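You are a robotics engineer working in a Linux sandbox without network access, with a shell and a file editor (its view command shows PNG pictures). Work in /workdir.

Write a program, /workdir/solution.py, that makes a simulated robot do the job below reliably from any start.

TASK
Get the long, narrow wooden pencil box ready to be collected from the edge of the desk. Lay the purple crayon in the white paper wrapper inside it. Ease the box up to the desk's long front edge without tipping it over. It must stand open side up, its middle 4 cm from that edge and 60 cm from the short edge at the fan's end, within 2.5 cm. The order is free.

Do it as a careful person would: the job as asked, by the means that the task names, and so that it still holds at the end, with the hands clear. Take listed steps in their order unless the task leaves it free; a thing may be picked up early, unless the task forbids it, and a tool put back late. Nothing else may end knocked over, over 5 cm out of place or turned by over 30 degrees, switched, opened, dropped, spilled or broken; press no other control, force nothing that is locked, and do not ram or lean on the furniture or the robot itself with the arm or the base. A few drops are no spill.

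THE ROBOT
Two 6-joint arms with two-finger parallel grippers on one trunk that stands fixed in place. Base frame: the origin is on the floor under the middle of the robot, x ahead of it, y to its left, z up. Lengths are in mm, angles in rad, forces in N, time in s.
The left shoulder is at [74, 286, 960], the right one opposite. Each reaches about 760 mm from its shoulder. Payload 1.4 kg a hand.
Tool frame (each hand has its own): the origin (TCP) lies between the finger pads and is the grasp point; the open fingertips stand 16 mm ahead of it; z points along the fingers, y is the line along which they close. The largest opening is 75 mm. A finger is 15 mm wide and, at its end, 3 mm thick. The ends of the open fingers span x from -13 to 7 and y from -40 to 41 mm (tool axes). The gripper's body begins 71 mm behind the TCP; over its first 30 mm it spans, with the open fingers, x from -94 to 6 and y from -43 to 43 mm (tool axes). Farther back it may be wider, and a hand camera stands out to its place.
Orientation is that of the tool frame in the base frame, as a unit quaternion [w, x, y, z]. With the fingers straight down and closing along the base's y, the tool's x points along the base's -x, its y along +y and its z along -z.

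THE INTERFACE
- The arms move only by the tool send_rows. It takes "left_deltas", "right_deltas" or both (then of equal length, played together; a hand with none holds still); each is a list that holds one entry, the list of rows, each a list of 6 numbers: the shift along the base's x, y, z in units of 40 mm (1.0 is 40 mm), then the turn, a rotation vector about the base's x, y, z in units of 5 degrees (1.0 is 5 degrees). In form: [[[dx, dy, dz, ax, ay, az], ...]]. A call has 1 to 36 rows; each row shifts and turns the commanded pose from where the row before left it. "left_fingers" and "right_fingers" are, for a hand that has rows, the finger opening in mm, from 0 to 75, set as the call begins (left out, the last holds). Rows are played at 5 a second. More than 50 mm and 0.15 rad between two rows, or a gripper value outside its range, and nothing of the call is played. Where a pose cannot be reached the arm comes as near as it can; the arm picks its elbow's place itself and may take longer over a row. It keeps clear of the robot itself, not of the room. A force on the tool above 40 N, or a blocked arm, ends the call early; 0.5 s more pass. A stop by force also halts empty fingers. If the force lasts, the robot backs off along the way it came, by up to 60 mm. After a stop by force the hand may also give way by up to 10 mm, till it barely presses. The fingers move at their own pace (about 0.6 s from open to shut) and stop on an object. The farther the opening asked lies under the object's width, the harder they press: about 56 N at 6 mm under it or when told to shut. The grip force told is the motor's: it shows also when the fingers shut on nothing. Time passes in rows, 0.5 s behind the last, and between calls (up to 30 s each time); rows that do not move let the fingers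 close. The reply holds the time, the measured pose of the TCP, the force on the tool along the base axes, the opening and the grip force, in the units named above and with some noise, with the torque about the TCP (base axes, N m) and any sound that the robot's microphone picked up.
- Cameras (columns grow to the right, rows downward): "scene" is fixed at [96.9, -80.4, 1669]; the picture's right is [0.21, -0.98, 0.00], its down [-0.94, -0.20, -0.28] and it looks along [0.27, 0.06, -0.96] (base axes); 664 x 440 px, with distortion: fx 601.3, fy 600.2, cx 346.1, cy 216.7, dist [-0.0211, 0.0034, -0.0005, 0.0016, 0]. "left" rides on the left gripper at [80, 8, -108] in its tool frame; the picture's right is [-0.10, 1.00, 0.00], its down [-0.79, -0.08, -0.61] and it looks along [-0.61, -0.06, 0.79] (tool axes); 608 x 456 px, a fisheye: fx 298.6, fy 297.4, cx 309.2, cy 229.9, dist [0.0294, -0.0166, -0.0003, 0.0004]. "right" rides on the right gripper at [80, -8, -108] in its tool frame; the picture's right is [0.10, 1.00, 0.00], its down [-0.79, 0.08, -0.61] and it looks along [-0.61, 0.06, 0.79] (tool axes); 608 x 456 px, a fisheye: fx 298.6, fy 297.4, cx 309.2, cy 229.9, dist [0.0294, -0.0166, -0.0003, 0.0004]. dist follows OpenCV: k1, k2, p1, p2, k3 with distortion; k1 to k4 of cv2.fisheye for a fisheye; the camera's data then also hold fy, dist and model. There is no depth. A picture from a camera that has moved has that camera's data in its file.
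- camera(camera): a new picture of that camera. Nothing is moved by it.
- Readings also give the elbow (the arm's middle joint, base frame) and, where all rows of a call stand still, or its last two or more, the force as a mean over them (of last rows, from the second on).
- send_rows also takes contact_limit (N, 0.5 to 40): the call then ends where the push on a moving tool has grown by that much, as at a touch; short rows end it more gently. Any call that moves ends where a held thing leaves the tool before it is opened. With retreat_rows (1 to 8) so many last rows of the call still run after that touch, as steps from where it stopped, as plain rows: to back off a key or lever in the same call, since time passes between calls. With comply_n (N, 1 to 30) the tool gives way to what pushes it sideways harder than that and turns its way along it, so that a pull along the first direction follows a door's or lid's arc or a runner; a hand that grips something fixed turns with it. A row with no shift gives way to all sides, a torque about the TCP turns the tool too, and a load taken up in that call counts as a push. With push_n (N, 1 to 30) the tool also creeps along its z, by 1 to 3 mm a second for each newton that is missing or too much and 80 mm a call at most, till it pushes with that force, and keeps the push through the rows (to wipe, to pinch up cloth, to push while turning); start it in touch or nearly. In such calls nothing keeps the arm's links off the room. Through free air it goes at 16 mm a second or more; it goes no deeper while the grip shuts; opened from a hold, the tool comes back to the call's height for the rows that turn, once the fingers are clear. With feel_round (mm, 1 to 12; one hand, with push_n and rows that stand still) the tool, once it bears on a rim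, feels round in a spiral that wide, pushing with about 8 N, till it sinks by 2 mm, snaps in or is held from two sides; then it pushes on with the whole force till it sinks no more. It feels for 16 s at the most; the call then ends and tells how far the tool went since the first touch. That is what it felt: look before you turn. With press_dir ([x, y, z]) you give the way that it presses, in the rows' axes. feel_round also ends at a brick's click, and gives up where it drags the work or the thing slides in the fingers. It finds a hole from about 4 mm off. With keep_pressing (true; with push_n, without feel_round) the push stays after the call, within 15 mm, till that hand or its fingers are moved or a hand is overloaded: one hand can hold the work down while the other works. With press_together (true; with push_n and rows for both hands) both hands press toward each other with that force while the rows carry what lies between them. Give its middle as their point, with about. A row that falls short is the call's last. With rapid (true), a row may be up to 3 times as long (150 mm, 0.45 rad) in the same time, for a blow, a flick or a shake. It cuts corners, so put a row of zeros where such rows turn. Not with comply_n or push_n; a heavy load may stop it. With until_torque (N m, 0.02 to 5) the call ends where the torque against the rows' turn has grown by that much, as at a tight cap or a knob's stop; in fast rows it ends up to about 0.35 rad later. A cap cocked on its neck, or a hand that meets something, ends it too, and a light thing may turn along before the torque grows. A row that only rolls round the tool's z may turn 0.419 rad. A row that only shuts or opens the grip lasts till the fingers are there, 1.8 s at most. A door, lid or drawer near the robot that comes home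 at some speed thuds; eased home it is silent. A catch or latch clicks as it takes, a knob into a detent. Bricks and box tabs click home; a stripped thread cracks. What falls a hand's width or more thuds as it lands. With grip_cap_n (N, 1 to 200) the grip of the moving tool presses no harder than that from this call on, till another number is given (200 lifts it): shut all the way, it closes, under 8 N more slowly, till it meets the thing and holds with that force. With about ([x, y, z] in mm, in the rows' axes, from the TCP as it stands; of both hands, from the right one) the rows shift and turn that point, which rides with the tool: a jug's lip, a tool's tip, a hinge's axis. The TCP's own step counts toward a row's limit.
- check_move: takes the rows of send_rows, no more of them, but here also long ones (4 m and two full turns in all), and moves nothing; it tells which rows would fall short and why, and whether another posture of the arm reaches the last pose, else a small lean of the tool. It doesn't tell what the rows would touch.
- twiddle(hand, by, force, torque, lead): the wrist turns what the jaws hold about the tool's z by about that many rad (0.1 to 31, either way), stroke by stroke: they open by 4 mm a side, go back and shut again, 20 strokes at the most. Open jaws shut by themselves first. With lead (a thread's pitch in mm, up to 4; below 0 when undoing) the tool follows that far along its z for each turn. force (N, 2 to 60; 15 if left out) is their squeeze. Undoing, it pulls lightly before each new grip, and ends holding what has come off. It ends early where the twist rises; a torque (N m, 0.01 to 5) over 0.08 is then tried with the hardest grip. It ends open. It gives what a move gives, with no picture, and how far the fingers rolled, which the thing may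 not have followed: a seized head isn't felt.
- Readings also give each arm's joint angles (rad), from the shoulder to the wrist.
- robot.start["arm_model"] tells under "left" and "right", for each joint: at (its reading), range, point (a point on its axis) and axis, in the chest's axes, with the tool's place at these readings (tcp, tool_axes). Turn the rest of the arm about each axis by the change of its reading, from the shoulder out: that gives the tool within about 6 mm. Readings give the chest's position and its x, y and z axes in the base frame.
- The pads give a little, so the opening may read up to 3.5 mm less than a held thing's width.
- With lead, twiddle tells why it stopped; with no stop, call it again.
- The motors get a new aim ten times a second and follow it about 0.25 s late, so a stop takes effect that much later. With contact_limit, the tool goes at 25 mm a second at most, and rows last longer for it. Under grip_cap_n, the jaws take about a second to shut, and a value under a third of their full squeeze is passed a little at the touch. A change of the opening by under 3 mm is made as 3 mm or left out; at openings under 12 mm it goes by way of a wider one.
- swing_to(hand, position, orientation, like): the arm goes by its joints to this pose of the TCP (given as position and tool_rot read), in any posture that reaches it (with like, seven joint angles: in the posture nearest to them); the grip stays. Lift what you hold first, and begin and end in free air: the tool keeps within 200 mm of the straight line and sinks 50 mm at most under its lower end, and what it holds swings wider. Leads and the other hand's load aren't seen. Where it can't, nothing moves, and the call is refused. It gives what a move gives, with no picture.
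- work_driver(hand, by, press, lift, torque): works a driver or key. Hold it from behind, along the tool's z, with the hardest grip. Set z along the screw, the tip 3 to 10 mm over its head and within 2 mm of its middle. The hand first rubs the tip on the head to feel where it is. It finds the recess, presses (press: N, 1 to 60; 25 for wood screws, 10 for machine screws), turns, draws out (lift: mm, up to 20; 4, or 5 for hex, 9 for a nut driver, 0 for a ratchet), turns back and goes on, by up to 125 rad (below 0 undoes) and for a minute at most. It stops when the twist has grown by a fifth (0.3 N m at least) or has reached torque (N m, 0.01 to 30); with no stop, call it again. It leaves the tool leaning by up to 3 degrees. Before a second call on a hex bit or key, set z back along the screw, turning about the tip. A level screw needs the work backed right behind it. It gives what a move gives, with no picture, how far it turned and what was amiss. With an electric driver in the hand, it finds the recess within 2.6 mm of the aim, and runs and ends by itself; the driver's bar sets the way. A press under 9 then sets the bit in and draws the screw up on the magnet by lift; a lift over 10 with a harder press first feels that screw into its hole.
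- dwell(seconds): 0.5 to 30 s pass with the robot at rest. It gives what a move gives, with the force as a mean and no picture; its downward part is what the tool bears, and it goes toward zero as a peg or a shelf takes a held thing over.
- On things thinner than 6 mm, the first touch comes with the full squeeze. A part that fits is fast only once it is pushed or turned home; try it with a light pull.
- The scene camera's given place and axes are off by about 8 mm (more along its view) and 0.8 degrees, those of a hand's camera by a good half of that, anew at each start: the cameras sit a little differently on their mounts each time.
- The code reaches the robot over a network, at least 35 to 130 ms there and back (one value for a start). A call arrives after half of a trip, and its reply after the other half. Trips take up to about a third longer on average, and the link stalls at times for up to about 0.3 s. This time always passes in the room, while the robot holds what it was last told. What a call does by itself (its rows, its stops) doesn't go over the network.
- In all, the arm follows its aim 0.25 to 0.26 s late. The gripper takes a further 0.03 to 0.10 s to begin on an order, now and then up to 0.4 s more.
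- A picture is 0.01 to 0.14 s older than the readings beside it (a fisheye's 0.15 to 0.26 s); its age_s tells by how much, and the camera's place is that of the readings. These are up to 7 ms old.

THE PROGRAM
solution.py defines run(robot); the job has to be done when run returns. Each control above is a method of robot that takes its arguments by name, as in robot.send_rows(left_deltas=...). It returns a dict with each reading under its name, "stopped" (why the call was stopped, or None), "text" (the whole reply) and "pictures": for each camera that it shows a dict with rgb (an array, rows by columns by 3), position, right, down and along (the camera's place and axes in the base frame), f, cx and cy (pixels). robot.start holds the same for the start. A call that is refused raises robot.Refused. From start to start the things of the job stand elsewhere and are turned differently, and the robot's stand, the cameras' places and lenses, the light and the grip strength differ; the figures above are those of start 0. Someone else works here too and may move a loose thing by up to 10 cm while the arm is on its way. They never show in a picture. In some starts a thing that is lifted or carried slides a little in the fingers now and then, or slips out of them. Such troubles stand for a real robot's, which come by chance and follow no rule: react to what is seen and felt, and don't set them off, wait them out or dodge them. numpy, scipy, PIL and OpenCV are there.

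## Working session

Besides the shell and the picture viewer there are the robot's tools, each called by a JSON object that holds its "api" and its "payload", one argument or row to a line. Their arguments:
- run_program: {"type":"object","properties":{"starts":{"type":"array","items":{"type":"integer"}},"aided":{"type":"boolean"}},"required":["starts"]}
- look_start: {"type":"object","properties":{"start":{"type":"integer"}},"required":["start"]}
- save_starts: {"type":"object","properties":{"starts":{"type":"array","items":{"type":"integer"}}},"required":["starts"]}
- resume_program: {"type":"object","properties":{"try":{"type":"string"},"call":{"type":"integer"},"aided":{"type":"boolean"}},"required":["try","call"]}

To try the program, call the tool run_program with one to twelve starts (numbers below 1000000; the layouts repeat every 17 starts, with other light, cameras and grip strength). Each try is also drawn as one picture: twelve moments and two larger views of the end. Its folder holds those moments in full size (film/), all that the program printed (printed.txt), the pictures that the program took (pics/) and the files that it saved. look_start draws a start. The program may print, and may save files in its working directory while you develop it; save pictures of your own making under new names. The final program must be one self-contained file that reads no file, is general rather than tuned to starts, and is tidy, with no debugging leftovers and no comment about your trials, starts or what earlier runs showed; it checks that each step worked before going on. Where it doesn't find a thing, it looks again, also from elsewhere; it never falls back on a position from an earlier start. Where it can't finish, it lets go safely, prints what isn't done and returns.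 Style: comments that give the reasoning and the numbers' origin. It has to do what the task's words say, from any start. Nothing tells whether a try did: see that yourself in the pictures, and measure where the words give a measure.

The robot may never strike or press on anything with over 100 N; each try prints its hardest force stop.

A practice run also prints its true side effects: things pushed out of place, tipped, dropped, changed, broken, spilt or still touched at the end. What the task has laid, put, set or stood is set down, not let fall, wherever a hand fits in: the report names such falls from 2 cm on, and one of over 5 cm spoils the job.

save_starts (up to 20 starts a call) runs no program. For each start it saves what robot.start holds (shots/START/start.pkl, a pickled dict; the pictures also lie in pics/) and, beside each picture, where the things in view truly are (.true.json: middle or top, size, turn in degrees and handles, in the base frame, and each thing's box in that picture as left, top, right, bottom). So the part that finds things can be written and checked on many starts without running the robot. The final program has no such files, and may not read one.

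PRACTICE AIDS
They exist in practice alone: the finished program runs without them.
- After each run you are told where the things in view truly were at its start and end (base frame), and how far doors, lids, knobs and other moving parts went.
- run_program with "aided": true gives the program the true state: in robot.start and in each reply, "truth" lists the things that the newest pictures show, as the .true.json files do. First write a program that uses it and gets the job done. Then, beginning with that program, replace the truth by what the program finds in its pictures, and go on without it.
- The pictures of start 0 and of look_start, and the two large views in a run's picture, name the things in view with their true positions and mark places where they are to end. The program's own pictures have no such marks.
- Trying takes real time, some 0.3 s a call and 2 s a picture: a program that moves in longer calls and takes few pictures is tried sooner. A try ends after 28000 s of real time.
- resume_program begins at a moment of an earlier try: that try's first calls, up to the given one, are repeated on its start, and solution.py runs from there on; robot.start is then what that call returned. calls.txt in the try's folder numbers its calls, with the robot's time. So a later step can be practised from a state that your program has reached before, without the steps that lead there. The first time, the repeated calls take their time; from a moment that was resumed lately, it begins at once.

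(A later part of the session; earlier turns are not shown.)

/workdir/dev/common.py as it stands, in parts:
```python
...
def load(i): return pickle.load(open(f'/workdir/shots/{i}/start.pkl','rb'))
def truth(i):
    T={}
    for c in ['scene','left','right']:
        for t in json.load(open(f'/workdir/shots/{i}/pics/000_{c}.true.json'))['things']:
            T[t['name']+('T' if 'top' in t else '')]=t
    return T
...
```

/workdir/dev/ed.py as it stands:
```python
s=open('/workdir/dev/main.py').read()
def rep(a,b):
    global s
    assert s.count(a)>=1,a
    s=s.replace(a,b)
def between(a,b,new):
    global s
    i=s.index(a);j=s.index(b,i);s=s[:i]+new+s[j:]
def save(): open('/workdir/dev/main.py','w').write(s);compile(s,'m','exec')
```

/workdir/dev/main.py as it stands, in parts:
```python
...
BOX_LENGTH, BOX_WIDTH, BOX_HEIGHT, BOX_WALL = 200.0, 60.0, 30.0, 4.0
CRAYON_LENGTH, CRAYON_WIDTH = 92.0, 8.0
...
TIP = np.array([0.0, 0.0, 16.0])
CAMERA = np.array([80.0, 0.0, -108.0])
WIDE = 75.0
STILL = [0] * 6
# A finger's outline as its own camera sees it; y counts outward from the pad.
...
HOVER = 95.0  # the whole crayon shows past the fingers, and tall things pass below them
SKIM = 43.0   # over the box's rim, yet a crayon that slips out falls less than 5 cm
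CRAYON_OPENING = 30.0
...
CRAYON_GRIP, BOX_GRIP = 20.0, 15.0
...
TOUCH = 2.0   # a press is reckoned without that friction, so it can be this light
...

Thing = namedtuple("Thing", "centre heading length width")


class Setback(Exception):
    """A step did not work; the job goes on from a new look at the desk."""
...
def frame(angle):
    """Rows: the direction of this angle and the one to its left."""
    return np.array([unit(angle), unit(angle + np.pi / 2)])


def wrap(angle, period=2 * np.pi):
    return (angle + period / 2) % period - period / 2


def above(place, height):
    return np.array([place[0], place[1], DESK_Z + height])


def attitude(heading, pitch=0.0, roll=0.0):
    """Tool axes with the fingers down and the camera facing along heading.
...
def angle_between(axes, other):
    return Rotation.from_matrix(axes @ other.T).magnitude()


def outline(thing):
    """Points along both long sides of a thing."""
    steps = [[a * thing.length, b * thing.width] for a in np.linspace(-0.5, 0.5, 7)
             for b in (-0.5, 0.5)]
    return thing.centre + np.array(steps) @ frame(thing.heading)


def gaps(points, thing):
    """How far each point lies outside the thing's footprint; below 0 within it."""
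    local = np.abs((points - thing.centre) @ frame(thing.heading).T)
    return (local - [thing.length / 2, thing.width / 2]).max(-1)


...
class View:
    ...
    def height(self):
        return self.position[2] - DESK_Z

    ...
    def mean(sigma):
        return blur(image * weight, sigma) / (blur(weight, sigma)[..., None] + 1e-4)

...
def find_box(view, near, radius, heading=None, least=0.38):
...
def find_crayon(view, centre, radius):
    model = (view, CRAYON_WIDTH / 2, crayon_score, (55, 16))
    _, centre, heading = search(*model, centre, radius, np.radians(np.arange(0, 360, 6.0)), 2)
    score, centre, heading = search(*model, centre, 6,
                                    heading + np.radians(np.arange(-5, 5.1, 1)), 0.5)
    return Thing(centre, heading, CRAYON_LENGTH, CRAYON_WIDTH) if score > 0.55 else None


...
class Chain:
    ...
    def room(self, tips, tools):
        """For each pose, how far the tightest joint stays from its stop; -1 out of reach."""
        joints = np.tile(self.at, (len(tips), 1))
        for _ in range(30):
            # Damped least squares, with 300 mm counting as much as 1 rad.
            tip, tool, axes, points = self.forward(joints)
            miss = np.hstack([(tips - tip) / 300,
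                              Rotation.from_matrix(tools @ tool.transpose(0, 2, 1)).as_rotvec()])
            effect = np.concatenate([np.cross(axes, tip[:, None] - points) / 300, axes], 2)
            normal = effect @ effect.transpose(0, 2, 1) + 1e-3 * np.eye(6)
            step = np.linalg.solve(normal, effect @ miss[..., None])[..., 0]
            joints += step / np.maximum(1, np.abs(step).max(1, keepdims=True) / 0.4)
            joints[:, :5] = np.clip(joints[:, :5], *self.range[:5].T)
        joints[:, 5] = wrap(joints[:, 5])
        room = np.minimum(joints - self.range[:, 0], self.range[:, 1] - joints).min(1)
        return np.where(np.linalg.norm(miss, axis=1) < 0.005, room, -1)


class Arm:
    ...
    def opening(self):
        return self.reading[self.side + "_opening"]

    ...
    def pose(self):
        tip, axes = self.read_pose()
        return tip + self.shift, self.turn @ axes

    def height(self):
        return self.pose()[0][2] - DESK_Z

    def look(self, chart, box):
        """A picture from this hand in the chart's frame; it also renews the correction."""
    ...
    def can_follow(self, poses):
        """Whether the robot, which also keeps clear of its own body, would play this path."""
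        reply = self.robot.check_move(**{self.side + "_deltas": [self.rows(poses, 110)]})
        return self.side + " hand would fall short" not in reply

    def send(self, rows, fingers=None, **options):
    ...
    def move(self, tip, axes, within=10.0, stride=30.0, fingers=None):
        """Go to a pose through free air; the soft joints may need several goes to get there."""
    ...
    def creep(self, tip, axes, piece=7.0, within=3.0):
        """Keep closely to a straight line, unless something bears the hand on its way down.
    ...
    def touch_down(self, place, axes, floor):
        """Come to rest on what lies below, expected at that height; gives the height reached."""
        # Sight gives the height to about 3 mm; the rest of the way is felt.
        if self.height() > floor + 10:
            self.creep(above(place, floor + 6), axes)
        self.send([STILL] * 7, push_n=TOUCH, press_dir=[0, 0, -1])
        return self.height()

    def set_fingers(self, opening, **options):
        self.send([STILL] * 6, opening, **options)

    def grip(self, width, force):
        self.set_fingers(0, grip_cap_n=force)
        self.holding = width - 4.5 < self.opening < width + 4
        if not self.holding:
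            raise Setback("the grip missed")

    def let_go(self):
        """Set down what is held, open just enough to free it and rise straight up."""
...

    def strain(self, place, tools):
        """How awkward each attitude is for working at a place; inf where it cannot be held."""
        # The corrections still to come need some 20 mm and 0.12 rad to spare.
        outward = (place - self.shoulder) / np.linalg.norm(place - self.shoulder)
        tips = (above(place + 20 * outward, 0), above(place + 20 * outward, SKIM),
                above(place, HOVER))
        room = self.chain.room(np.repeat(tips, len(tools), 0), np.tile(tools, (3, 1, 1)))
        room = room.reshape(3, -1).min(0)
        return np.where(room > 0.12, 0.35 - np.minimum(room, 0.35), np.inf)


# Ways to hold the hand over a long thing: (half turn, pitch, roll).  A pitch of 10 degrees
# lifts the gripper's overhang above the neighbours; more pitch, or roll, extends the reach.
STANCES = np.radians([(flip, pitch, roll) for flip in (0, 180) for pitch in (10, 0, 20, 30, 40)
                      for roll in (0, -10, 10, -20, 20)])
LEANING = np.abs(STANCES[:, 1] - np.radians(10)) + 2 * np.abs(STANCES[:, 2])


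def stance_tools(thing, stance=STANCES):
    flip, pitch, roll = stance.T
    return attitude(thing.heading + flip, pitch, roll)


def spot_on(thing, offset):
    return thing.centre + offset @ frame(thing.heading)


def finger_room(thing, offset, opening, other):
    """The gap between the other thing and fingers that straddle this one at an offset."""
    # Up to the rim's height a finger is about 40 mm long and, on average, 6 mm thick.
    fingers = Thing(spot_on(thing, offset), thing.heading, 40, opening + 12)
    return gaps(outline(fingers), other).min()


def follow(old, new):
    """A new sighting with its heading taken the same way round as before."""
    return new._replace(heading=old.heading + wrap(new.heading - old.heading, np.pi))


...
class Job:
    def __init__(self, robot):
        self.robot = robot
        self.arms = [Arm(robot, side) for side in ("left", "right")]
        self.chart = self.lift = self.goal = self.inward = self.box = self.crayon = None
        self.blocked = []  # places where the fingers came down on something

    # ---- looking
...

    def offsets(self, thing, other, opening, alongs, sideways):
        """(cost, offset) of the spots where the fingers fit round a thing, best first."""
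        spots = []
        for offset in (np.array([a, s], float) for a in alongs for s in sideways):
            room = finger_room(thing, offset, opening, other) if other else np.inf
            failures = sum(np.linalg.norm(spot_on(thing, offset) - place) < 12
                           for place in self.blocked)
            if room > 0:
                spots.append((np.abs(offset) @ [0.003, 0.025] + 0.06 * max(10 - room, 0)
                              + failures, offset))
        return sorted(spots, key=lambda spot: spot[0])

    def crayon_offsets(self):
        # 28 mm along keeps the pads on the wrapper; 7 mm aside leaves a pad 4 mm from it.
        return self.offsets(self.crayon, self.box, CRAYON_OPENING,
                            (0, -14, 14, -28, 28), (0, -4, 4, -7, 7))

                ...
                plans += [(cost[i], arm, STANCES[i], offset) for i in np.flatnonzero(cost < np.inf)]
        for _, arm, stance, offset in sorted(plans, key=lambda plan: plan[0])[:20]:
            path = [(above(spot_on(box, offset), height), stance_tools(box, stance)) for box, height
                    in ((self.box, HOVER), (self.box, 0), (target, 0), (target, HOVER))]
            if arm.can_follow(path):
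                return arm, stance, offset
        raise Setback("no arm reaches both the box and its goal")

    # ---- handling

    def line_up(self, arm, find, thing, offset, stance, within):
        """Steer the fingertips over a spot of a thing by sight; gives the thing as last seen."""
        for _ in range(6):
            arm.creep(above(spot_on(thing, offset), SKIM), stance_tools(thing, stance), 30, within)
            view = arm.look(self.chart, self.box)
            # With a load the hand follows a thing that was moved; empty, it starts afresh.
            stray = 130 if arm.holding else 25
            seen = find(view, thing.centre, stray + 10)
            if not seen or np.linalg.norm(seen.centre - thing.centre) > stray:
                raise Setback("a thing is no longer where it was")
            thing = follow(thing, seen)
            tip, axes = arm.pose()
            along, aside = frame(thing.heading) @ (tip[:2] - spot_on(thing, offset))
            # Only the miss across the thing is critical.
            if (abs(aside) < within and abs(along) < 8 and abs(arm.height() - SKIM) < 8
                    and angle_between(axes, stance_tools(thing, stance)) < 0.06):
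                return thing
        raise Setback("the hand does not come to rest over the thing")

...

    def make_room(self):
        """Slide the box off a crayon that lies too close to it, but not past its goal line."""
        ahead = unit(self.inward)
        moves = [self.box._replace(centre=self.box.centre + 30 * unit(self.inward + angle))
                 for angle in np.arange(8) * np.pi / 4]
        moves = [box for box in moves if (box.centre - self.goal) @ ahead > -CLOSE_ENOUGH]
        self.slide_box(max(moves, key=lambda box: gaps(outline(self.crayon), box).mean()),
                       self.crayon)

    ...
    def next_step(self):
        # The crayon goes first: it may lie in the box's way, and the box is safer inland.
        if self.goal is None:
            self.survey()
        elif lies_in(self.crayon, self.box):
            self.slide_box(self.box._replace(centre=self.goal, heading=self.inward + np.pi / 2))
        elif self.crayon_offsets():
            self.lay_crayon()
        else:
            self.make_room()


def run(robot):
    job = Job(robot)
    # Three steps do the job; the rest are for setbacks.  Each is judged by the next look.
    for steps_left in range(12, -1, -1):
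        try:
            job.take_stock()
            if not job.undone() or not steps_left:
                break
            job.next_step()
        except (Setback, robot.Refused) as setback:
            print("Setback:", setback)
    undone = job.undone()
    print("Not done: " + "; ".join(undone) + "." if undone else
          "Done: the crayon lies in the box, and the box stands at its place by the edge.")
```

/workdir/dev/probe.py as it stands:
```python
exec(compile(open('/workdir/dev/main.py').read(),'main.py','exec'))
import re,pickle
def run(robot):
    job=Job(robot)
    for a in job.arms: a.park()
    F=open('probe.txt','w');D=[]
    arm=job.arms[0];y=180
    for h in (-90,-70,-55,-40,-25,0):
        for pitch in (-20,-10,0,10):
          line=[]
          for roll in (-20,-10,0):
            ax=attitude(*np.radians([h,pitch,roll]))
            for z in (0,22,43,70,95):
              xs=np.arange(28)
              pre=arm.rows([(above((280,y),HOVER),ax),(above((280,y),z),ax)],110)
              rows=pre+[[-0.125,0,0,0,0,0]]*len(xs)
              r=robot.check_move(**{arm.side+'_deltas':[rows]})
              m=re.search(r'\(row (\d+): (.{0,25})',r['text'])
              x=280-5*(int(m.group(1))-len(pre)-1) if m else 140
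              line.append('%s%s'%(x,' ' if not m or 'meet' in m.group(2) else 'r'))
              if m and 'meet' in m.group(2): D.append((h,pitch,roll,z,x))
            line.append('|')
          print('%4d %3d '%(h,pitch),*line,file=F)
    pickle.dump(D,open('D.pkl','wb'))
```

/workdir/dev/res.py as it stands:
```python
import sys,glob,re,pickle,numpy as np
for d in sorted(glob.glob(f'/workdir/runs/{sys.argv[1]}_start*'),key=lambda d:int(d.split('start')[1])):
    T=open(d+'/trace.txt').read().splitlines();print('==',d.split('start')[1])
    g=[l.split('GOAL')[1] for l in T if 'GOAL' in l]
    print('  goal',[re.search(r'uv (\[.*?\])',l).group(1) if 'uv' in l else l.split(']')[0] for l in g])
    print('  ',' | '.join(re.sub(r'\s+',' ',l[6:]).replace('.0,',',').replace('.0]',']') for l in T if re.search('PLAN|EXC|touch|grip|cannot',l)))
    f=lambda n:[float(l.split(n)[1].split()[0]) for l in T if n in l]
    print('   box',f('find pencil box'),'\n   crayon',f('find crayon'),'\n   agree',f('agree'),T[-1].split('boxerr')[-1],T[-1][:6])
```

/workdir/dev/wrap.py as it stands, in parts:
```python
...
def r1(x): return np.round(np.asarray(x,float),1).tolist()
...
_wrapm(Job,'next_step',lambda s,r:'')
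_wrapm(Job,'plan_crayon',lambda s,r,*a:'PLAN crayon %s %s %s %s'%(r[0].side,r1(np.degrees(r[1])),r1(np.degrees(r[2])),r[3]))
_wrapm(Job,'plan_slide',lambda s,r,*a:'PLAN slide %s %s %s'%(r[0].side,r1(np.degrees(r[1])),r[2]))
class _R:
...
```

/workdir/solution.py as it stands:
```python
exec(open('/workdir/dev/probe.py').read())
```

```bash
cd /workdir/dev; python3 -c "
from common import *
for i,pts in ((5,[(597,17),(385,213),(237,355)]),):
    p=load(i)['pictures']['scene'];print(p['position'])
    for u,v in pts:
        d=np.array(p['along'])+np.array(p['right'])*(u-p['cx'])/p['f']+np.array(p['down'])*(v-p['cy'])/p['fy']
        print([np.round(p['position']+d*(z-p['position'][2])/d[2]) for z in (900,920)])
for i in range(17): print(i,np.round(load(i)['pictures']['scene']['position']),load(i)['chest position'])
"; ls ../runs/008_start5/film
```

```text
[  50.   186.3 1652.2]
[array([ 140., -408.,  900.]), array([ 137., -392.,  920.])]
[array([151.,  14., 900.]), array([148.,  19., 920.])]
[array([153., 274., 900.]), array([150., 272., 920.])]
0 [  97.  -80. 1669.] [-0.1, -0.1, 960.1]
1 [ 132.  -28. 1650.] [-0.1, -0.1, 959.9]
2 [ 311.  300. 1723.] [-0.2, -0.1, 960.1]
3 [ 124.   -5. 1694.] [0.1, -0.1, 959.8]
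4 [ 483.  -70. 1997.] [0.0, 0.1, 960.0]
5 [  50.  186. 1652.] [-0.1, -0.1, 959.9]
6 [ 182.   31. 1686.] [0.0, -0.1, 960.0]
7 [ 195.  226. 1653.] [-0.1, 0.0, 960.0]
8 [ 181.  152. 1761.] [-0.0, 0.1, 960.0]
9 [ 513.  304. 1704.] [-0.0, -0.2, 960.0]
10 [ 149. -110. 1633.] [-0.1, -0.0, 959.9]
11 [ 145.  236. 1620.] [-0.1, 0.1, 960.0]
12 [ 285.  362. 2029.] [0.2, -0.1, 960.1]
13 [  63.   66. 1727.] [-0.1, 0.0, 960.0]
14 [  34. -119. 1616.] [0.0, -0.1, 960.1]
15 [ 210.  267. 1732.] [0.0, -0.1, 960.1]
16 [ 489.   46. 1989.] [0.2, 0.0, 959.9]
00_0s.png
01_7s.png
02_19s.png
03_24s.png
04_36s.png
05_41s.png
06_50s.png
07_58s.png
08_67s.png
09_71s.png
10_79s.png
11_83s.png
```

```bash
cd /workdir/dev; cp main.py main_008.py; python3 - <<'E'
from ed import *
rep('''WIDE = 75.0
STILL''','''# The corners of the gripper's body; with its linkage it is 130 mm wide.
BODY = np.array([[x, y, -71.0] for x in (6, -94) for y in (-65, 65)])
# The arms stand on a plate that juts out over the desk up to x = 150; 10 more are kept clear.
PLATE_X = 160.0
WIDE = 75.0
STILL''')
rep('''Thing = namedtuple("Thing", "centre heading length width")
''','''Thing = namedtuple("Thing", "centre heading length width")
# A way to hold a thing: the spot in the thing's own axes and the hand's stance over it.
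Hold = namedtuple("Hold", "cost offset stance")
''')
between('''    def strain(self, place, tools):''','''def spot_on(''','''    def strain(self, place, tools):
        """How awkward each attitude is for working at a place; inf where it cannot be held."""
        # The corrections still to come need some 20 mm and 0.12 rad to spare.
        outward = (place - self.shoulder) / np.linalg.norm(place - self.shoulder)
        tips = (above(place + 20 * outward, SKIM), above(place + 20 * outward, 0),
                above(place, HOVER))
        # The camera, too, has to pass the plate's edge on the way down.
        from_plate = place[0] + (tools[:, 0] @ (np.vstack([BODY, CAMERA]) - TIP).T).min(1) - PLATE_X
        room = np.where(from_plate > 5, 0.35, -1.0)
        for tip in tips:
            open_ = room > 0.12
            if open_.any():
                room[open_] = np.minimum(room[open_], self.chain.room(tip, tools[open_]))
        return np.where(room > 0.12, 0.35 - room + 0.03 * np.maximum(25 - from_plate, 0), np.inf)


# Ways to hold the hand over a long thing: (turn from its axis, pitch, roll).
STANCES = np.radians([(turn, pitch, roll) for turn in (0, 180) for pitch in range(-20, 41, 10)
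                      for roll in range(-20, 21, 10)])
# The crayon can also be taken askew, since it swings into line as the pads close.
SKEWED = np.vstack([STANCES + np.radians([skew, 0, 0]) for skew in range(-30, 31, 15)])


def leaning(stances):
    """The price of leaning the hand, which extends the reach but makes a grip less sure.

    A pitch of 10 degrees is best: it lifts the gripper's overhang above the neighbours.
    """
    turn, pitch, roll = stances.T
    return np.abs(wrap(turn, np.pi)) + np.abs(pitch - np.radians(10)) + 2 * np.abs(roll)


def stance_tools(thing, stance):
    turn, pitch, roll = stance.T
    return attitude(thing.heading + turn, pitch, roll)


''')
rep('''        joints = np.tile(self.at, (len(tips), 1))''','''        joints = np.tile(self.at, (len(tools), 1))''')
rep('''        self.blocked = []  # places where the fingers came down on something
''','''        self.tried = []  # the place and attitude of each grip so far
''')
between('''    def offsets(self, thing, other''','''    # ---- handling''','''    def holds(self, arm, things, spots, stances):
        """The holds that an arm can keep on a thing in each of the given places."""
        holds = []
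        for price, offset in spots:
            cost = price + leaning(stances)
            for thing in things:
                cost += arm.strain(spot_on(thing, offset), stance_tools(thing, stances))
            # A thing that is still where it was tried calls for another spot, then another stance.
            tools = stance_tools(things[0], stances)
            for place, axes in self.tried:
                distance = np.linalg.norm(spot_on(things[0], offset) - place)
                cost += 0.3 * (distance < 12) + 0.1 * (distance < 60) * (angle_between(tools, axes) < 0.1)
            holds += [Hold(cost[i], offset, stances[i]) for i in np.flatnonzero(cost < np.inf)]
        return holds

    def crayon_spots(self):
        # 28 mm along keeps the pads on the wrapper; 7 mm aside leaves a pad 4 mm from it.
        return free_spots(self.crayon, self.box, CRAYON_OPENING,
                          (0, -14, 14, -28, 28), (0, -4, 4, -7, 7))

    def plan_crayon(self):
        """An arm with its holds for taking the crayon and for laying it in the box."""
        plans = []
        for arm in self.arms:
            lays = self.holds(arm, [self.box], [(0, np.array([a, 0])) for a in (-24, 0, 24)], STANCES)
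            for take in self.holds(arm, [self.crayon], self.crayon_spots(), SKEWED):
                options = []
                # The crayon stays level only if the pitch is the same for both.
                for lay in (lay for lay in lays if lay.stance[1] == take.stance[1]):
                    held, laid = (hold.offset[0] * np.sign(np.cos(hold.stance[0]))
                                  for hold in (take, lay))
                    # The box has 50 mm to spare at either end; 20 of them are kept for errors.
                    # Short of the box's middle, the camera still sees the end behind the fingers.
                    if abs(held - laid) <= 30:
                        options.append((take.cost + lay.cost + 0.006 * laid, arm, take, lay))
                plans += sorted(options, key=lambda plan: plan[0])[:2]
        for _, arm, take, lay in sorted(plans, key=lambda plan: plan[0])[:40]:
            stops = ((self.crayon, take, HOVER), (self.crayon, take, 0), (self.crayon, take, SKIM),
                     (self.box, lay, SKIM), (self.box, lay, 0), (self.box, lay, HOVER))
            if arm.can_follow([pose_over(*stop) for stop in stops]):
                self.tried.append((spot_on(self.crayon, take.offset), pose_over(*stops[0])[1]))
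                return arm, take, lay
        raise Setback("no arm reaches both the crayon and the box")

    def plan_slide(self, target, crayon):
        """An arm and its hold on the box that serve from here to the target."""
        spots = free_spots(self.box, crayon, WIDE, (0, -35, 35, -70, 70), (0,))
        # A hand rolled any farther would tilt the box as it grips.
        stances = STANCES[np.abs(STANCES[:, 2]) < np.radians(15)]
        plans = [(arm, hold) for arm in self.arms
                 for hold in self.holds(arm, [self.box, target], spots, stances)]
        for arm, hold in sorted(plans, key=lambda plan: plan[1].cost)[:40]:
            stops = ((self.box, hold, HOVER), (self.box, hold, 0),
                     (target, hold, 0), (target, hold, HOVER))
            if arm.can_follow([pose_over(*stop) for stop in stops]):
                self.tried.append((spot_on(self.box, hold.offset), pose_over(*stops[0])[1]))
                return arm, hold
        raise Setback("no arm reaches both the box and its goal")

''')
between('''def finger_room(''','''def follow(''','''def pose_over(thing, hold, height):
    return above(spot_on(thing, hold.offset), height), stance_tools(thing, hold.stance)


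def free_spots(thing, other, opening, alongs, sideways):
    """(price, offset) of the best spot at each distance along where the fingers miss the other."""
    def priced(offset):
        # Up to the rim's height a finger is about 40 mm long and, on average, 6 mm thick.
        fingers = Thing(spot_on(thing, offset), thing.heading, 40, opening + 12)
        gap = gaps(outline(fingers), other).min() if other else np.inf
        price = np.abs(offset) @ [0.003, 0.025] + 0.06 * max(10 - gap, 0)
        return price if gap > 0 else np.inf, offset

    spots = [min((priced(np.array([along, aside])) for aside in sideways), key=lambda spot: spot[0])
             for along in alongs]
    return [spot for spot in spots if spot[0] < np.inf]


''')
between('''    def line_up(self''','''    def make_room(''','''    def line_up(self, arm, find, thing, hold, within):
        """Steer the fingertips over a spot of a thing by sight; gives the thing as last seen."""
        for _ in range(6):
            arm.creep(*pose_over(thing, hold, SKIM), 30, within)
            view = arm.look(self.chart, self.box)
            # With a load the hand follows a thing that was moved; empty, it starts afresh.
            stray = 130 if arm.holding else 25
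            seen = find(view, thing.centre, stray + 10)
            if not seen or np.linalg.norm(seen.centre - thing.centre) > stray:
                raise Setback("a thing is no longer where it was")
            thing = follow(thing, seen)
            (tip, axes), (aim, aimed_axes) = arm.pose(), pose_over(thing, hold, SKIM)
            along, aside = frame(thing.heading) @ (tip - aim)[:2]
            # Only the miss across the thing is critical.
            if (abs(aside) < within and abs(along) < 8 and abs(tip[2] - aim[2]) < 8
                    and angle_between(axes, aimed_axes) < 0.06):
                return thing
        raise Setback("the hand does not come to rest over the thing")

    def see_box(self, view, centre, radius):
        return find_box(view, centre, radius, self.box.heading)

    def lay_crayon(self):
        arm, take, lay = self.plan_crayon()
        arm.move(*pose_over(self.crayon, take, HOVER), within=25)
        # This first close look also tells whether the crayon was moved meanwhile.
        seen = find_crayon(arm.look(self.chart, self.box), self.crayon.centre, 45)
        if not seen:
            raise Setback("the crayon is no longer where it was")
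        # Askew, the fingers' 20 mm of breadth take up some of the opening.
        arm.set_fingers(CRAYON_OPENING + 20 * abs(wrap(take.stance[0], np.pi)))
        crayon = self.line_up(arm, find_crayon, follow(self.crayon, seen), take, 3.0)

        place, axes = pose_over(crayon, take, SKIM)
        # A leaning hand rests on a corner, with the middle of its tips up to 11 mm high.
        if arm.touch_down(place, axes, 0) > 14:
            raise Setback("the fingers came down on something beside the crayon")
        # Closing lifts the lower finger of a leaning hand, so the desk is felt for once more.
        arm.set_fingers(2 * CRAYON_WIDTH)
        arm.press_down()
        arm.grip(CRAYON_WIDTH, CRAYON_GRIP)
        arm.creep(place, axes)

        try:
            # Halfway, the height is checked again, since the arm's error changes as it goes.
            berth, laying_axes = pose_over(self.box, lay, SKIM)
            arm.creep((place + berth) / 2, laying_axes, 40, 6)
            arm.look(self.chart, self.box)
            box = self.line_up(arm, self.see_box, self.box, lay, 4.0)
            if arm.touch_down(*pose_over(box, lay, 0), BOX_WALL) > BOX_HEIGHT - 8:
                raise Setback("the crayon came down on the box's rim")
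        except Setback:
            if arm.holding:
                # The place it came from is known to be free.
                arm.creep(above(arm.pose()[0], SKIM), arm.pose()[1])
                arm.creep(place, axes, 40, 6)
            raise
        arm.holding = False
        arm.let_go()

    def slide_box(self, target, crayon=None):
        """Hold the box by its long sides and slide it over the desk, past a crayon if given."""
        target = follow(self.box, target)
        arm, hold = self.plan_slide(target, crayon)
        arm.move(*pose_over(self.box, hold, HOVER), within=25)
        seen = self.see_box(arm.look(self.chart, self.box), self.box.centre, 45)
        if not seen:
            raise Setback("the box is no longer where it was")
        box = self.line_up(arm, self.see_box, follow(self.box, seen), hold, 2.5)

        # 10 mm up, the tips clear cloth and paper and still hold most of the wall.
        arm.creep(*pose_over(box, hold, 10))
        if arm.height() > 18:
            raise Setback("the fingers came down on something beside the box")
        arm.grip(BOX_WIDTH, BOX_GRIP)
        # Along the grain the scene camera knows the box's place better than a close view does.
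        if np.linalg.norm(box.centre - self.box.centre) < 20:
            target = target._replace(centre=target.centre + box.centre - self.box.centre)
        arm.creep(*pose_over(target, hold, arm.height()), 20, 2.5)
        arm.let_go()

''')
rep('''        self.send([STILL] * 7, push_n=TOUCH, press_dir=[0, 0, -1])
        return self.height()
''','''        self.press_down()
        return self.height()

    def press_down(self):
        self.send([STILL] * 7, push_n=TOUCH, press_dir=[0, 0, -1])
''')
rep("elif self.crayon_offsets():","elif self.crayon_spots():")
rep("range(12, -1, -1)","range(15, -1, -1)")
save()
w=open('wrap.py').read()
w=w.replace("(r[0].side,r1(np.degrees(r[1])),r1(np.degrees(r[2])),r[3])","(r[0].side,(r1(np.degrees(r[1].stance)),r1(r[1].offset)),r1(np.degrees(r[2].stance)),r[2].offset)")
w=w.replace("(r[0].side,r1(np.degrees(r[1])),r[2])","(r[0].side,r1(np.degrees(r[1].stance)),r[1].offset)")
open('wrap.py','w').write(w)
E
cat > t2.py <<'E'
from common import *
import time
exec(open('main.py').read())
class R:
    def __init__(s,i): s.start=load(i)
    def check_move(s,**k): return {}
for i in range(17):
    T=truth(i);j=Job(R(i));c=T['crayon'];b=T['pencil box'];d=T['walnut deskT']
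    j.crayon=Thing(np.array(c['centre'][:2]),np.radians(c['yaw']),92,8);j.box=Thing(np.array(b['centre'][:2]),np.radians(b['yaw']),200,60)
    a=np.radians(d['yaw']);g=np.array(d['top'][:2])+np.array([-360,-340])@frame(a)
    t=time.process_time()
    try:
        arm,take,lay=j.plan_crayon();s='%s %.2f %s %s | %.2f %s %s'%(arm.side,take.cost,take.offset,np.degrees(take.stance).round(),lay.cost,lay.offset,np.degrees(lay.stance).round())
    except Setback as e: s=str(e)
    arm,h=j.plan_slide(follow(j.box,j.box._replace(centre=g)),None)
    print(i,s,'|| %s %.2f %s %s'%(arm.side,h.cost,h.offset,np.degrees(h.stance).round()),'%.1f'%(time.process_time()-t))
E
python3 t2.py
```

```text
0 right 0.00 [0 0] [180.  10.   0.] | 0.00 [24  0] [180.  10.   0.] || right 0.00 [0 0] [180.  10.   0.] 1.3
1 left 0.00 [0 0] [180.  10.   0.] | 0.00 [24  0] [180.  10.   0.] || left 0.05 [0 0] [180.  10.   0.] 1.3
2 left 0.17 [0 0] [180.  20.   0.] | 0.52 [24  0] [180.  20.  10.] || right 0.25 [0 0] [ 0. 20.  0.] 1.0
3 left 0.13 [0 0] [ 0. 10.  0.] | 0.03 [24  0] [180.  10.   0.] || left 0.17 [0 0] [180.  20.   0.] 1.1
4 left 0.18 [0 0] [ 0. 10.  0.] | 0.00 [24  0] [180.  10.   0.] || left 0.00 [0 0] [180.  10.   0.] 1.0
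5 left 1.24 [-28   0] [180.  10. -20.] | 0.00 [0 0] [180.  10.   0.] || left 0.00 [0 0] [180.  10.   0.] 0.7
6 left 0.00 [0 0] [ 0. 10.  0.] | 0.00 [24  0] [180.  10.   0.] || right 0.00 [0 0] [180.  10.   0.] 1.3
7 left 0.00 [0 0] [180.  10.   0.] | 0.00 [24  0] [180.  10.   0.] || left 0.00 [0 0] [180.  10.   0.] 1.3
8 left 0.00 [0 0] [180.  10.   0.] | 0.00 [24  0] [180.  10.   0.] || right 0.00 [0 0] [180.  10.   0.] 1.2
9 left 0.00 [0 0] [180.  10.   0.] | 0.01 [24  0] [180.  10.   0.] || right 0.01 [0 0] [180.  10.   0.] 1.2
10 left 0.10 [ 0 -4] [180.  10.   0.] | 0.00 [24  0] [180.  10.   0.] || right 0.00 [0 0] [180.  10.   0.] 1.3
11 left 0.00 [0 0] [ 0. 10.  0.] | 0.00 [24  0] [180.  10.   0.] || left 0.17 [0 0] [180.  20.   0.] 1.3
12 left 0.04 [-14   0] [180.  10.   0.] | 0.00 [0 0] [180.  10.   0.] || left 0.00 [0 0] [180.  10.   0.] 1.0
13 left 0.00 [0 0] [ 0. 10.  0.] | 0.10 [24  0] [180.  10.   0.] || right 0.00 [0 0] [180.  10.   0.] 1.1
14 left 0.00 [0 0] [180.  10.   0.] | 0.00 [24  0] [180.  10.   0.] || right 0.00 [0 0] [180.  10.   0.] 1.2
15 left 0.00 [0 0] [ 0. 10.  0.] | 0.00 [24  0] [180.  10.   0.] || right 0.00 [0 0] [180.  10.   0.] 1.1
16 left 0.00 [0 0] [ 0. 10.  0.] | 0.00 [24  0] [180.  10.   0.] || left 0.05 [0 0] [180.  10.   0.] 1.3
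```

```bash
cd /workdir/dev; cat > t3.py <<'E'
import pickle,numpy as np
exec(open('main.py').read())
from scipy.optimize import least_squares
D=np.array(pickle.load(open('../runs/011_start5/D.pkl','rb')))
K={}
for h,p,r,z,x in D: K[(h,p,r)]=max(K.get((h,p,r),0),x-2.5)
keys=[k for k in K if not(k[0]>=-40 and k[1]>=0 and k[2]<0) ]
A=np.array([attitude(*np.radians(k)) for k in keys]);y=np.array([K[k] for k in keys])
def model(q):
    P=np.array([[q[0],s*q[1],q[2]] for s in(1,-1)]+[[q[3],s*q[4],q[5]] for s in(1,-1)])
    return 160-(A[:,0]@(P-TIP).T).min(1)
r=least_squares(lambda q:model(q)-y,[6,65,-110,6,55,-40]);print(r.x.round(),np.abs(r.fun).max(),r.fun.std())
for k,a,b in zip(keys,y,model(r.x)): 
    if abs(a-b)>5: print(k,a,round(b))
for q in ([6,65,-71,6,65,-71],[6,65,-71,9,45,-20],[8,65,-80,8,45,0]):
    e=model(q)-y;print(q,e.min().round(),e.max().round(),e.mean().round())
E
python3 t3.py
```

```text
[ 11.  62. -86.   9.  50.   1.] 13.948333956453382 3.8240960070794583
(np.int64(-90), np.int64(-20), np.int64(-20)) 207.5 201
(np.int64(-90), np.int64(-20), np.int64(-10)) 217.5 206
(np.int64(-90), np.int64(-10), np.int64(-10)) 212.5 206
(np.int64(-90), np.int64(0), np.int64(-10)) 212.5 206
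(np.int64(-90), np.int64(10), np.int64(-10)) 212.5 207
(np.int64(-70), np.int64(10), np.int64(-20)) 197.5 204
(np.int64(0), np.int64(-10), np.int64(-20)) 172.5 166
(np.int64(0), np.int64(10), np.int64(0)) 202.5 189
[6, 65, -71, 6, 65, -71] -32.0 3.0 -8.0
[6, 65, -71, 9, 45, -20] -21.0 3.0 -5.0
[8, 65, -80, 8, 45, 0] -18.0 5.0 -2.0
```

```bash
cd /workdir/dev; python3 - <<'E'
from ed import *
between('''# The corners of the gripper's body''','''# The arms stand''','''# Corners of the open gripper with its linkage, which the robot keeps clear of its own body.
BODY = np.array([[x, side * y, z] for side in (1, -1)
                 for x, y, z in ((10, 50, 0), (10, 62, -86), (-94, 62, -86))])
''')
save()
E
python3 t2.py | sed -n '5,7p;13p'; cd ..; echo "exec(open('/workdir/dev/wrap.py').read())" > solution.py
```

```text
4 left 0.18 [0 0] [ 0. 10.  0.] | 0.00 [24  0] [180.  10.   0.] || left 0.00 [0 0] [180.  10.   0.] 1.0
5 left 1.34 [-28   0] [180.  10. -20.] | 0.00 [0 0] [180.  10.   0.] || left 0.00 [0 0] [180.  10.   0.] 0.7
6 left 0.00 [0 0] [ 0. 10.  0.] | 0.00 [24  0] [180.  10.   0.] || right 0.00 [0 0] [180.  10.   0.] 1.3
12 left 0.04 [-14   0] [180.  10.   0.] | 0.00 [0 0] [180.  10.   0.] || left 0.00 [0 0] [180.  10.   0.] 1.0
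```

{"api": "run_program", "payload": {
  "starts": [5,2,12,4],
  "aided": true
}}

```text
start 5: the program ran to its end; ended at 560 s after 322 calls; force stops 0; side effects: none; picture: runs/012_start5/film.png
truly, at the start (base frame, mm): crayon middle [192.0, 182.0, 764.0], turned 125.0 degrees; pencil box top [356.0, 47.0, 764.0], turned 135.0 degrees; pencil box middle [356.0, 47.0, 775.0], turned 135.0 degrees; walnut desk top [318.0, 417.0, 760.0], turned 45.0 degrees; felt board eraser middle [364.0, 279.0, 776.0], turned 53.0 degrees; winding key middle [409.0, 338.0, 796.0], turned to -0.0 degrees (shut 0.0, open 1440.0); music box lid middle [459.0, 388.0, 850.0], turned to -0.0 degrees (shut 0.0, open 100.0); notepad middle [283.0, 368.0, 764.0], turned -43.0 degrees; music box middle [460.0, 389.0, 797.0], turned 45.0 degrees; coin middle [346.0, 474.0, 761.0], turned 45.0 degrees; coin middle [392.0, 484.0, 761.0], turned 75.0 degrees; reading record card middle [180.0, 470.0, 760.0], turned -45.0 degrees; tumbler middle [622.0, 311.0, 806.0], turned -45.0 degrees; coin middle [424.0, 523.0, 761.0], turned 105.0 degrees; ink pad middle [321.0, 576.0, 767.0], turned 45.0 degrees; water jug middle [658.0, 474.0, 865.0], turned 45.0 degrees
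truly, at the end (base frame, mm): pencil box top [166.0, 61.0, 764.0], turned 122.0 degrees; pencil box middle [166.0, 61.0, 775.0], turned 122.0 degrees; walnut desk top [318.0, 417.0, 760.0], turned 45.0 degrees; reading record card middle [180.0, 470.0, 760.0], turned -45.0 degrees; coin middle [346.0, 474.0, 761.0], turned 45.0 degrees; notepad middle [283.0, 368.0, 764.0], turned -43.0 degrees; ink pad middle [321.0, 576.0, 767.0], turned 45.0 degrees; music box lid middle [459.0, 388.0, 850.0], turned to -0.0 degrees (shut 0.0, open 100.0); coin middle [392.0, 484.0, 761.0], turned 75.0 degrees; winding key middle [409.0, 338.0, 796.0], turned to -0.0 degrees (shut 0.0, open 1440.0); coin middle [424.0, 523.0, 761.0], turned 105.0 degrees; music box middle [460.0, 389.0, 797.0], turned 45.0 degrees; felt board eraser middle [364.0, 279.0, 776.0], turned 53.0 degrees; money box middle [502.0, 629.0, 800.0], turned 45.0 degrees; water jug middle [658.0, 474.0, 865.0], turned 45.0 degrees; tumbler middle [622.0, 311.0, 806.0], turned -45.0 degrees
truly, parts that move: winding key turns from 0 (shut) to 1440 (open) degrees: -0 at the start, -0 to -0 on the way, -0 at the end; music box lid turns from 0 (shut) to 100 (open) degrees: -0 at the start, -0 to -0 on the way, -0 at the end; ink pad lid turns from 0 (shut) to 180 (open) degrees: 180 at the start, 180 to 180 on the way, 180 at the end; money box lid turns from 0 (shut) to 110 (open) degrees: -0 at the start, -0 to -0 on the way, -0 at the end
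Setback: a thing is no longer where it was
Setback: a thing is no longer where it was
Setback: the crayon is no longer where it was
Not done: the crayon is not in the box; the box is not at its place by the edge.

start 2: the program ran to its end; ended at 374 s after 182 calls; force stops 0; side effects: none; picture: runs/012_start2/film.png
truly, at the start (base frame, mm): crayon middle [551.0, 123.0, 764.0], turned 116.0 degrees; pencil box top [519.0, -52.0, 764.0], turned 90.0 degrees; pencil box middle [519.0, -52.0, 775.0], turned 90.0 degrees; walnut desk top [820.0, 220.0, 760.0], turned 0.0 degrees
truly, at the end (base frame, mm): crayon middle [492.0, -82.0, 768.0], turned 90.0 degrees; pencil box top [471.0, -112.0, 764.0], turned 89.0 degrees; pencil box middle [471.0, -112.0, 775.0], turned 89.0 degrees; walnut desk top [820.0, 220.0, 760.0], turned 0.0 degrees; chalk slate middle [580.0, -550.0, 765.0], turned 0.0 degrees
truly, parts that move: winding key turns from 0 (shut) to 1440 (open) degrees: -0 at the start, -0 to -0 on the way, -0 at the end; music box lid turns from 0 (shut) to 100 (open) degrees: -0 at the start, -0 to -0 on the way, -0 at the end
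Setback: the crayon is no longer where it was
Setback: the crayon is no longer where it was
Setback: the crayon is no longer where it was
Setback: the crayon is no longer where it was
Setback: the crayon is no longer where it was
Setback: a thing is no longer where it was
Setback: the crayon is no longer where it was
Setback: the crayon is no longer where it was
Setback: the crayon is no longer where it was
Setback: the crayon is no longer where it was
Setback: the crayon is no longer where it was
Setback: the crayon is no longer where it was
Not done: the crayon is not in the box.

start 12: the program ran to its end; ended at 158 s after 93 calls; force stops 0; side effects: none; picture: runs/012_start12/film.png
truly, at the start (base frame, mm): crayon middle [277.0, 319.0, 764.0], turned 172.0 degrees; pencil box top [355.0, 31.0, 764.0], turned 135.0 degrees; pencil box middle [355.0, 31.0, 775.0], turned 135.0 degrees; walnut desk top [354.0, 452.0, 760.0], turned 45.0 degrees; felt board eraser middle [400.0, 315.0, 776.0], turned 53.0 degrees; winding key middle [444.0, 373.0, 796.0], turned to -0.0 degrees (shut 0.0, open 1440.0); music box lid middle [495.0, 424.0, 850.0], turned to -0.0 degrees (shut 0.0, open 100.0); notepad middle [318.0, 403.0, 764.0], turned -43.0 degrees; music box middle [495.0, 424.0, 797.0], turned 45.0 degrees; coin middle [382.0, 509.0, 761.0], turned 45.0 degrees; reading record card middle [216.0, 506.0, 760.0], turned -45.0 degrees; coin middle [428.0, 520.0, 761.0], turned 75.0 degrees; tumbler middle [658.0, 346.0, 806.0], turned -45.0 degrees; coin middle [460.0, 559.0, 761.0], turned 105.0 degrees; ink pad middle [357.0, 611.0, 767.0], turned 45.0 degrees; rubber stamp middle [241.0, 636.0, 799.0], turned -33.0 degrees
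truly, at the end (base frame, mm): crayon middle [327.0, -19.0, 768.0], turned 134.0 degrees; pencil box top [336.0, -36.0, 764.0], turned 134.0 degrees; pencil box middle [336.0, -36.0, 775.0], turned 134.0 degrees; walnut desk top [354.0, 452.0, 760.0], turned 45.0 degrees; reading record card middle [216.0, 506.0, 760.0], turned -45.0 degrees; notepad middle [318.0, 403.0, 764.0], turned -43.0 degrees; coin middle [382.0, 509.0, 761.0], turned 45.0 degrees; ink pad middle [357.0, 611.0, 767.0], turned 45.0 degrees; music box lid middle [495.0, 424.0, 850.0], turned to -0.0 degrees (shut 0.0, open 100.0); coin middle [428.0, 520.0, 761.0], turned 75.0 degrees; winding key middle [444.0, 373.0, 796.0], turned to -0.0 degrees (shut 0.0, open 1440.0); felt board eraser middle [400.0, 315.0, 776.0], turned 53.0 degrees; ink pad lid middle [410.0, 664.0, 772.0], turned to 180.0 degrees (shut 0.0, open 180.0); music box middle [495.0, 424.0, 797.0], turned 45.0 degrees; money box lid middle [534.0, 661.0, 843.0], turned to -0.0 degrees (shut 0.0, open 110.0); money box middle [538.0, 665.0, 800.0], turned 45.0 degrees
truly, parts that move: winding key turns from 0 (shut) to 1440 (open) degrees: -0 at the start, -0 to -0 on the way, -0 at the end; music box lid turns from 0 (shut) to 100 (open) degrees: -0 at the start, -0 to -0 on the way, -0 at the end; ink pad lid turns from 0 (shut) to 180 (open) degrees: 180 at the start, 180 to 180 on the way, 180 at the end; money box lid turns from 0 (shut) to 110 (open) degrees: -0 at the start, -0 to -0 on the way, -0 at the end
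Done: the crayon lies in the box, and the box stands at its place by the edge.

start 4: the program ran to its end; ended at 207 s after 124 calls; force stops 0; side effects: none; picture: runs/012_start4/film.png
truly, at the start (base frame, mm): crayon middle [279.0, 259.0, 764.0], turned 4.0 degrees; pencil box top [372.0, 93.0, 764.0], turned 135.0 degrees; pencil box middle [372.0, 93.0, 775.0], turned 135.0 degrees; walnut desk top [389.0, 417.0, 760.0], turned 45.0 degrees; felt board eraser middle [435.0, 279.0, 776.0], turned 53.0 degrees; notepad middle [354.0, 368.0, 764.0], turned -43.0 degrees; winding key middle [480.0, 338.0, 796.0], turned to -0.0 degrees (shut 0.0, open 1440.0); music box lid middle [530.0, 388.0, 850.0], turned to -0.0 degrees (shut 0.0, open 100.0); music box middle [530.0, 389.0, 797.0], turned 45.0 degrees; reading record card middle [251.0, 470.0, 760.0], turned -45.0 degrees; coin middle [417.0, 474.0, 761.0], turned 45.0 degrees; coin middle [463.0, 484.0, 761.0], turned 75.0 degrees; coin middle [495.0, 523.0, 761.0], turned 105.0 degrees; ink pad middle [392.0, 576.0, 767.0], turned 45.0 degrees; rubber stamp middle [276.0, 601.0, 799.0], turned -33.0 degrees; tumbler middle [693.0, 311.0, 806.0], turned -45.0 degrees
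truly, at the end (base frame, mm): crayon middle [363.0, -61.0, 768.0], turned -45.0 degrees; pencil box top [374.0, -70.0, 764.0], turned 135.0 degrees; pencil box middle [374.0, -70.0, 775.0], turned 135.0 degrees; walnut desk top [389.0, 417.0, 760.0], turned 45.0 degrees; reading record card middle [251.0, 470.0, 760.0], turned -45.0 degrees; rubber stamp middle [276.0, 601.0, 799.0], turned -33.0 degrees; notepad middle [354.0, 368.0, 764.0], turned -43.0 degrees; coloured pencil middle [153.0, 598.0, 763.0], turned -135.0 degrees; ink pad middle [392.0, 576.0, 767.0], turned 45.0 degrees; coin middle [417.0, 474.0, 761.0], turned 45.0 degrees; coloured pencil middle [139.0, 648.0, 763.0], turned -127.0 degrees; dial middle [248.0, 728.0, 808.0], turned to 0.0 degrees (shut 0.0, open 355.0); coin middle [463.0, 484.0, 761.0], turned 75.0 degrees; music box lid middle [530.0, 388.0, 850.0], turned to -0.0 degrees (shut 0.0, open 100.0); winding key middle [480.0, 338.0, 796.0], turned to -0.0 degrees (shut 0.0, open 1440.0); ink pad lid middle [445.0, 629.0, 772.0], turned to 180.0 degrees (shut 0.0, open 180.0)
truly, parts that move: winding key turns from 0 (shut) to 1440 (open) degrees: -0 at the start, -0 to -0 on the way, -0 at the end; music box lid turns from 0 (shut) to 100 (open) degrees: -0 at the start, -0 to -0 on the way, -0 at the end; dial turns from 0 (shut) to 355 (open) degrees: 0 at the start, 0 to 0 on the way, 0 at the end; ink pad lid turns from 0 (shut) to 180 (open) degrees: 180 at the start, 180 to 180 on the way, 180 at the end
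While measuring: the front edge does not show
While measuring: the front edge does not show
Done: the crayon lies in the box, and the box stands at its place by the edge.
```

```bash
cd /workdir/dev; python3 res.py 012 | cut -c1-900
```

```text
== 2
  goal ['[1.0, 1.8]', '[1.8, 4.0]', '[1.7, 3.4]', '[2.0, 4.2]']
   PLAN crayon left ([180, 20, 0], [0, 0]) [180, 20, 10] [24 0] |  touch h 4.7 F[-1, 1.6, 4.4] |  grip o 6.8 h 4.5 |  touch h 8.8 F[0, 0.7, 4.4] | PLAN slide right [0, 20, 0] [0 0] |  grip o 60.2 h 6.4 |  touch h 3.3 F[-0.6, 0.8, 4.5] | PLAN crayon right ([180, 10, 0], [0, 0]) [0, 10, 0] [-24 0] | EXC Setback('the crayon is no longer where it was') | PLAN crayon right ([180, 10, 0], [14, 0]) [0, 10, 0] [-24 0] | EXC Setback('the crayon is no longer where it was') | PLAN crayon right ([180, 10, 0], [28, 0]) [0, 10, 0] [-24 0] | EXC Setback('the crayon is no longer where it was') | PLAN crayon right ([15, 10, 0], [-14, 0]) [0, 10, 0] [-24 0] | EXC Setback('the crayon is no longer where it was') | PLAN crayon right ([165, 10, 0], [0, 0]) [0, 10, 0] [-24 0] | EXC Setback('the crayon is no longer where it was') | PLAN crayon right ([195, 10, 0], [-28, -4]) [0, 10, 0] [0 0] | EXC Setback('a th
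   box [0.77, 0.78, 0.78, 0.52, 0.77, 0.63, 0.59, 0.58, 0.62, 0.61, 0.63, 0.61, 0.77, 0.77, 0.77, 0.77, 0.77, 0.77, 0.77, 0.77, 0.77, 0.77, 0.77, 0.77, 0.77] 
   crayon [0.87, 0.88, 0.95, 0.95, 0.77, 0.68, 0.53, 0.67, 0.48, 0.69, 0.48, 0.68, 0.55, 0.67, 0.5, 0.68, 0.57, 0.38, 0.69, 0.52, 0.69, 0.5, 0.68, 0.54, 0.67, 0.52, 0.69, 0.51, 0.68, 0.49, 0.68] 
   agree [0.32, 0.52, 0.52, 0.45, 0.5, 0.45, 0.4, 0.38, 0.42, 0.42, 0.44, 0.43, 0.43, 0.45, 0.42, 0.32, 0.31, 0.31, 0.29, 0.33, 0.3, 0.37, 0.31, 0.37, 0.28, 0.25, 0.32, 0.31]  [6.6, 4.4] 139.4 
== 4
  goal ['[2.5, 11.8]', '[2.2, 7.2]', '[2.3, 5.5]', '[2.3, 5.4]']
   PLAN crayon left ([0, 10, 0], [14, 0]) [180, 10, 0] [0 0] |  touch h 4.1 F[-1.2, 0.7, 4.6] |  grip o 6.7 h 4.0 |  touch h 6.0 F[0.1, 0.5, 4.6] | PLAN slide left [180, 10, 0] [0 0] |  grip o 59.8 h 8.2 |  touch h 9.9 F[-3.3, 5, 4.5] | PLAN slide left [180, 10, 0] [0 0] |  grip o 59.8 h 9.4 |  touch h 8.9 F[3.1, -2.7, 4.3]
   box [0.89, 0.89, 0.89, 0.48, 0.88, 0.7, 0.71, 0.88, 0.68, 0.69, 0.88] 
   crayon [0.78, 0.77, 0.92, 0.94, 0.81, 0.89, 0.89] 
   agree [0.35, 0.28, 0.41, 0.45, 0.4, 0.37, 0.5, 0.44, 0.47, 0.56, 0.51, 0.52, 0.6, 0.57]  [5.3, -0.3]  55.6 
== 5
  goal ['[0.6, -1.5]', '[0.5, -2.2]', '[1.5, 3.4]', '[0.8, 3.7]']
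   PLAN crayon right ([0, 30, 20], [-28, 0]) [0, 30, 0] [-24 0] | EXC Setback('a thing is no longer where it was') | PLAN slide left [180, 10, 0] [35 0] |  grip o 59.8 h 8.9 |  touch h 9.5 F[1.5, 0.7, 4.5] | PLAN slide right [0, 10, 0] [35 0] |  grip o 59.8 h 8.0 |  touch h 7.3 F[-1.8, -1.7, 4.7] | PLAN slide left [180, 10, 0] [0 0] |  grip o 59.8 h 10.4 |  touch h 9.4 F[0.4, -1.8, 3.9] | PLAN slide right [0, 10, 0] [0 0] |  grip o 59.8 h 6.6 |  touch h 5.9 F[2.9, 2.3, 5.7] | PLAN slide left [180, 10, 0] [-70 0] |  grip o 60.2 h 7.9 |  touch h 8.4 F[-2.4, 4.2, 4.6] | PLAN slide left [180, 10, 0] [0 0] |  grip o 59.8 h 9.4 |  touch h 9.8 F[-0.6, 5.4, 5.7] | PLAN slide left [180, 0, 0] [0 0] |  grip o 59.8 h 9.3 |  touch h 8.6 F[2.1, -1.5, 3.8] | PLAN slide left [180, 10, 0] [-70 0] |  grip o 59.8 h 8.7 |  touch h 7.2 F[-1.9, 4.1, 5.3] | PLAN slide right [180, -10, 0] [-35 0] |  grip o 59.
   box [0.81, 0.81, 0.81, 0.82, 0.88, 0.89, 0.84, 0.58, 0.67, 0.85, 0.85, 0.7, 0.85, 0.68, 0.68, 0.86, 0.57, 0.61, 0.91, 0.84, 0.71, 0.91, 0.86, 0.69, 0.94, 0.59, 0.61, 0.95, 0.74, 0.74, 0.75, 0.62, 0.63, 0.67, 0.67, 0.68, 0.65, 0.62, 0.67] 
   crayon [0.72, 0.71, 0.97, 0.21, 0.64, 0.63, 0.6, 0.62, 0.61, 0.62, 0.63, 0.63, 0.67, 0.56, 0.62, 0.67, 0.63, 0.61, 0.54, 0.68, 0.54, 0.67] 
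   agree [0.24, 0.35, 0.33, 0.3, 0.18, 0.17, 0.4, 0.39, 0.2, 0.25, 0.38, 0.41, 0.21, 0.24, 0.43, 0.45, 0.32, 0.33, 0.26, 0.27, 0.33, 0.35, 0.27, 0.3, 0.23, 0.25, 0.23, 0.15, 0.16, 0.3, 0.29, 0.26, 0.26]  [279.8, 328.3] 131.9 
== 12
  goal ['[-0.6, 4.6]', '[-0.3, 2.4]', '[-0.0, 7.5]', '[-0.3, 2.4]']
   PLAN crayon left ([180, 10, 0], [-14, 0]) [180, 10, 0] [0 0] |  touch h 1.9 F[0.9, 0.2, 3.6] |  grip o 6.8 h 1.9 |  touch h 6.2 F[1, -0.6, 5.5] | PLAN slide left [180, 10, 0] [0 0] |  grip o 59.8 h 9.2 |  touch h 9.9 F[-2.3, 4.3, 4.8]
   box [0.89, 0.9, 0.89, 0.46, 0.87, 0.69, 0.7, 0.82] 
   crayon [0.94, 0.94, 0.98, 0.98, 0.98, 0.86, 0.79] 
   agree [0.16, 0.3, 0.29, 0.26, 0.42, 0.33, 0.34, 0.3, 0.41, 0.42, 0.33]  [2.7, 2.9]  47.1 
```

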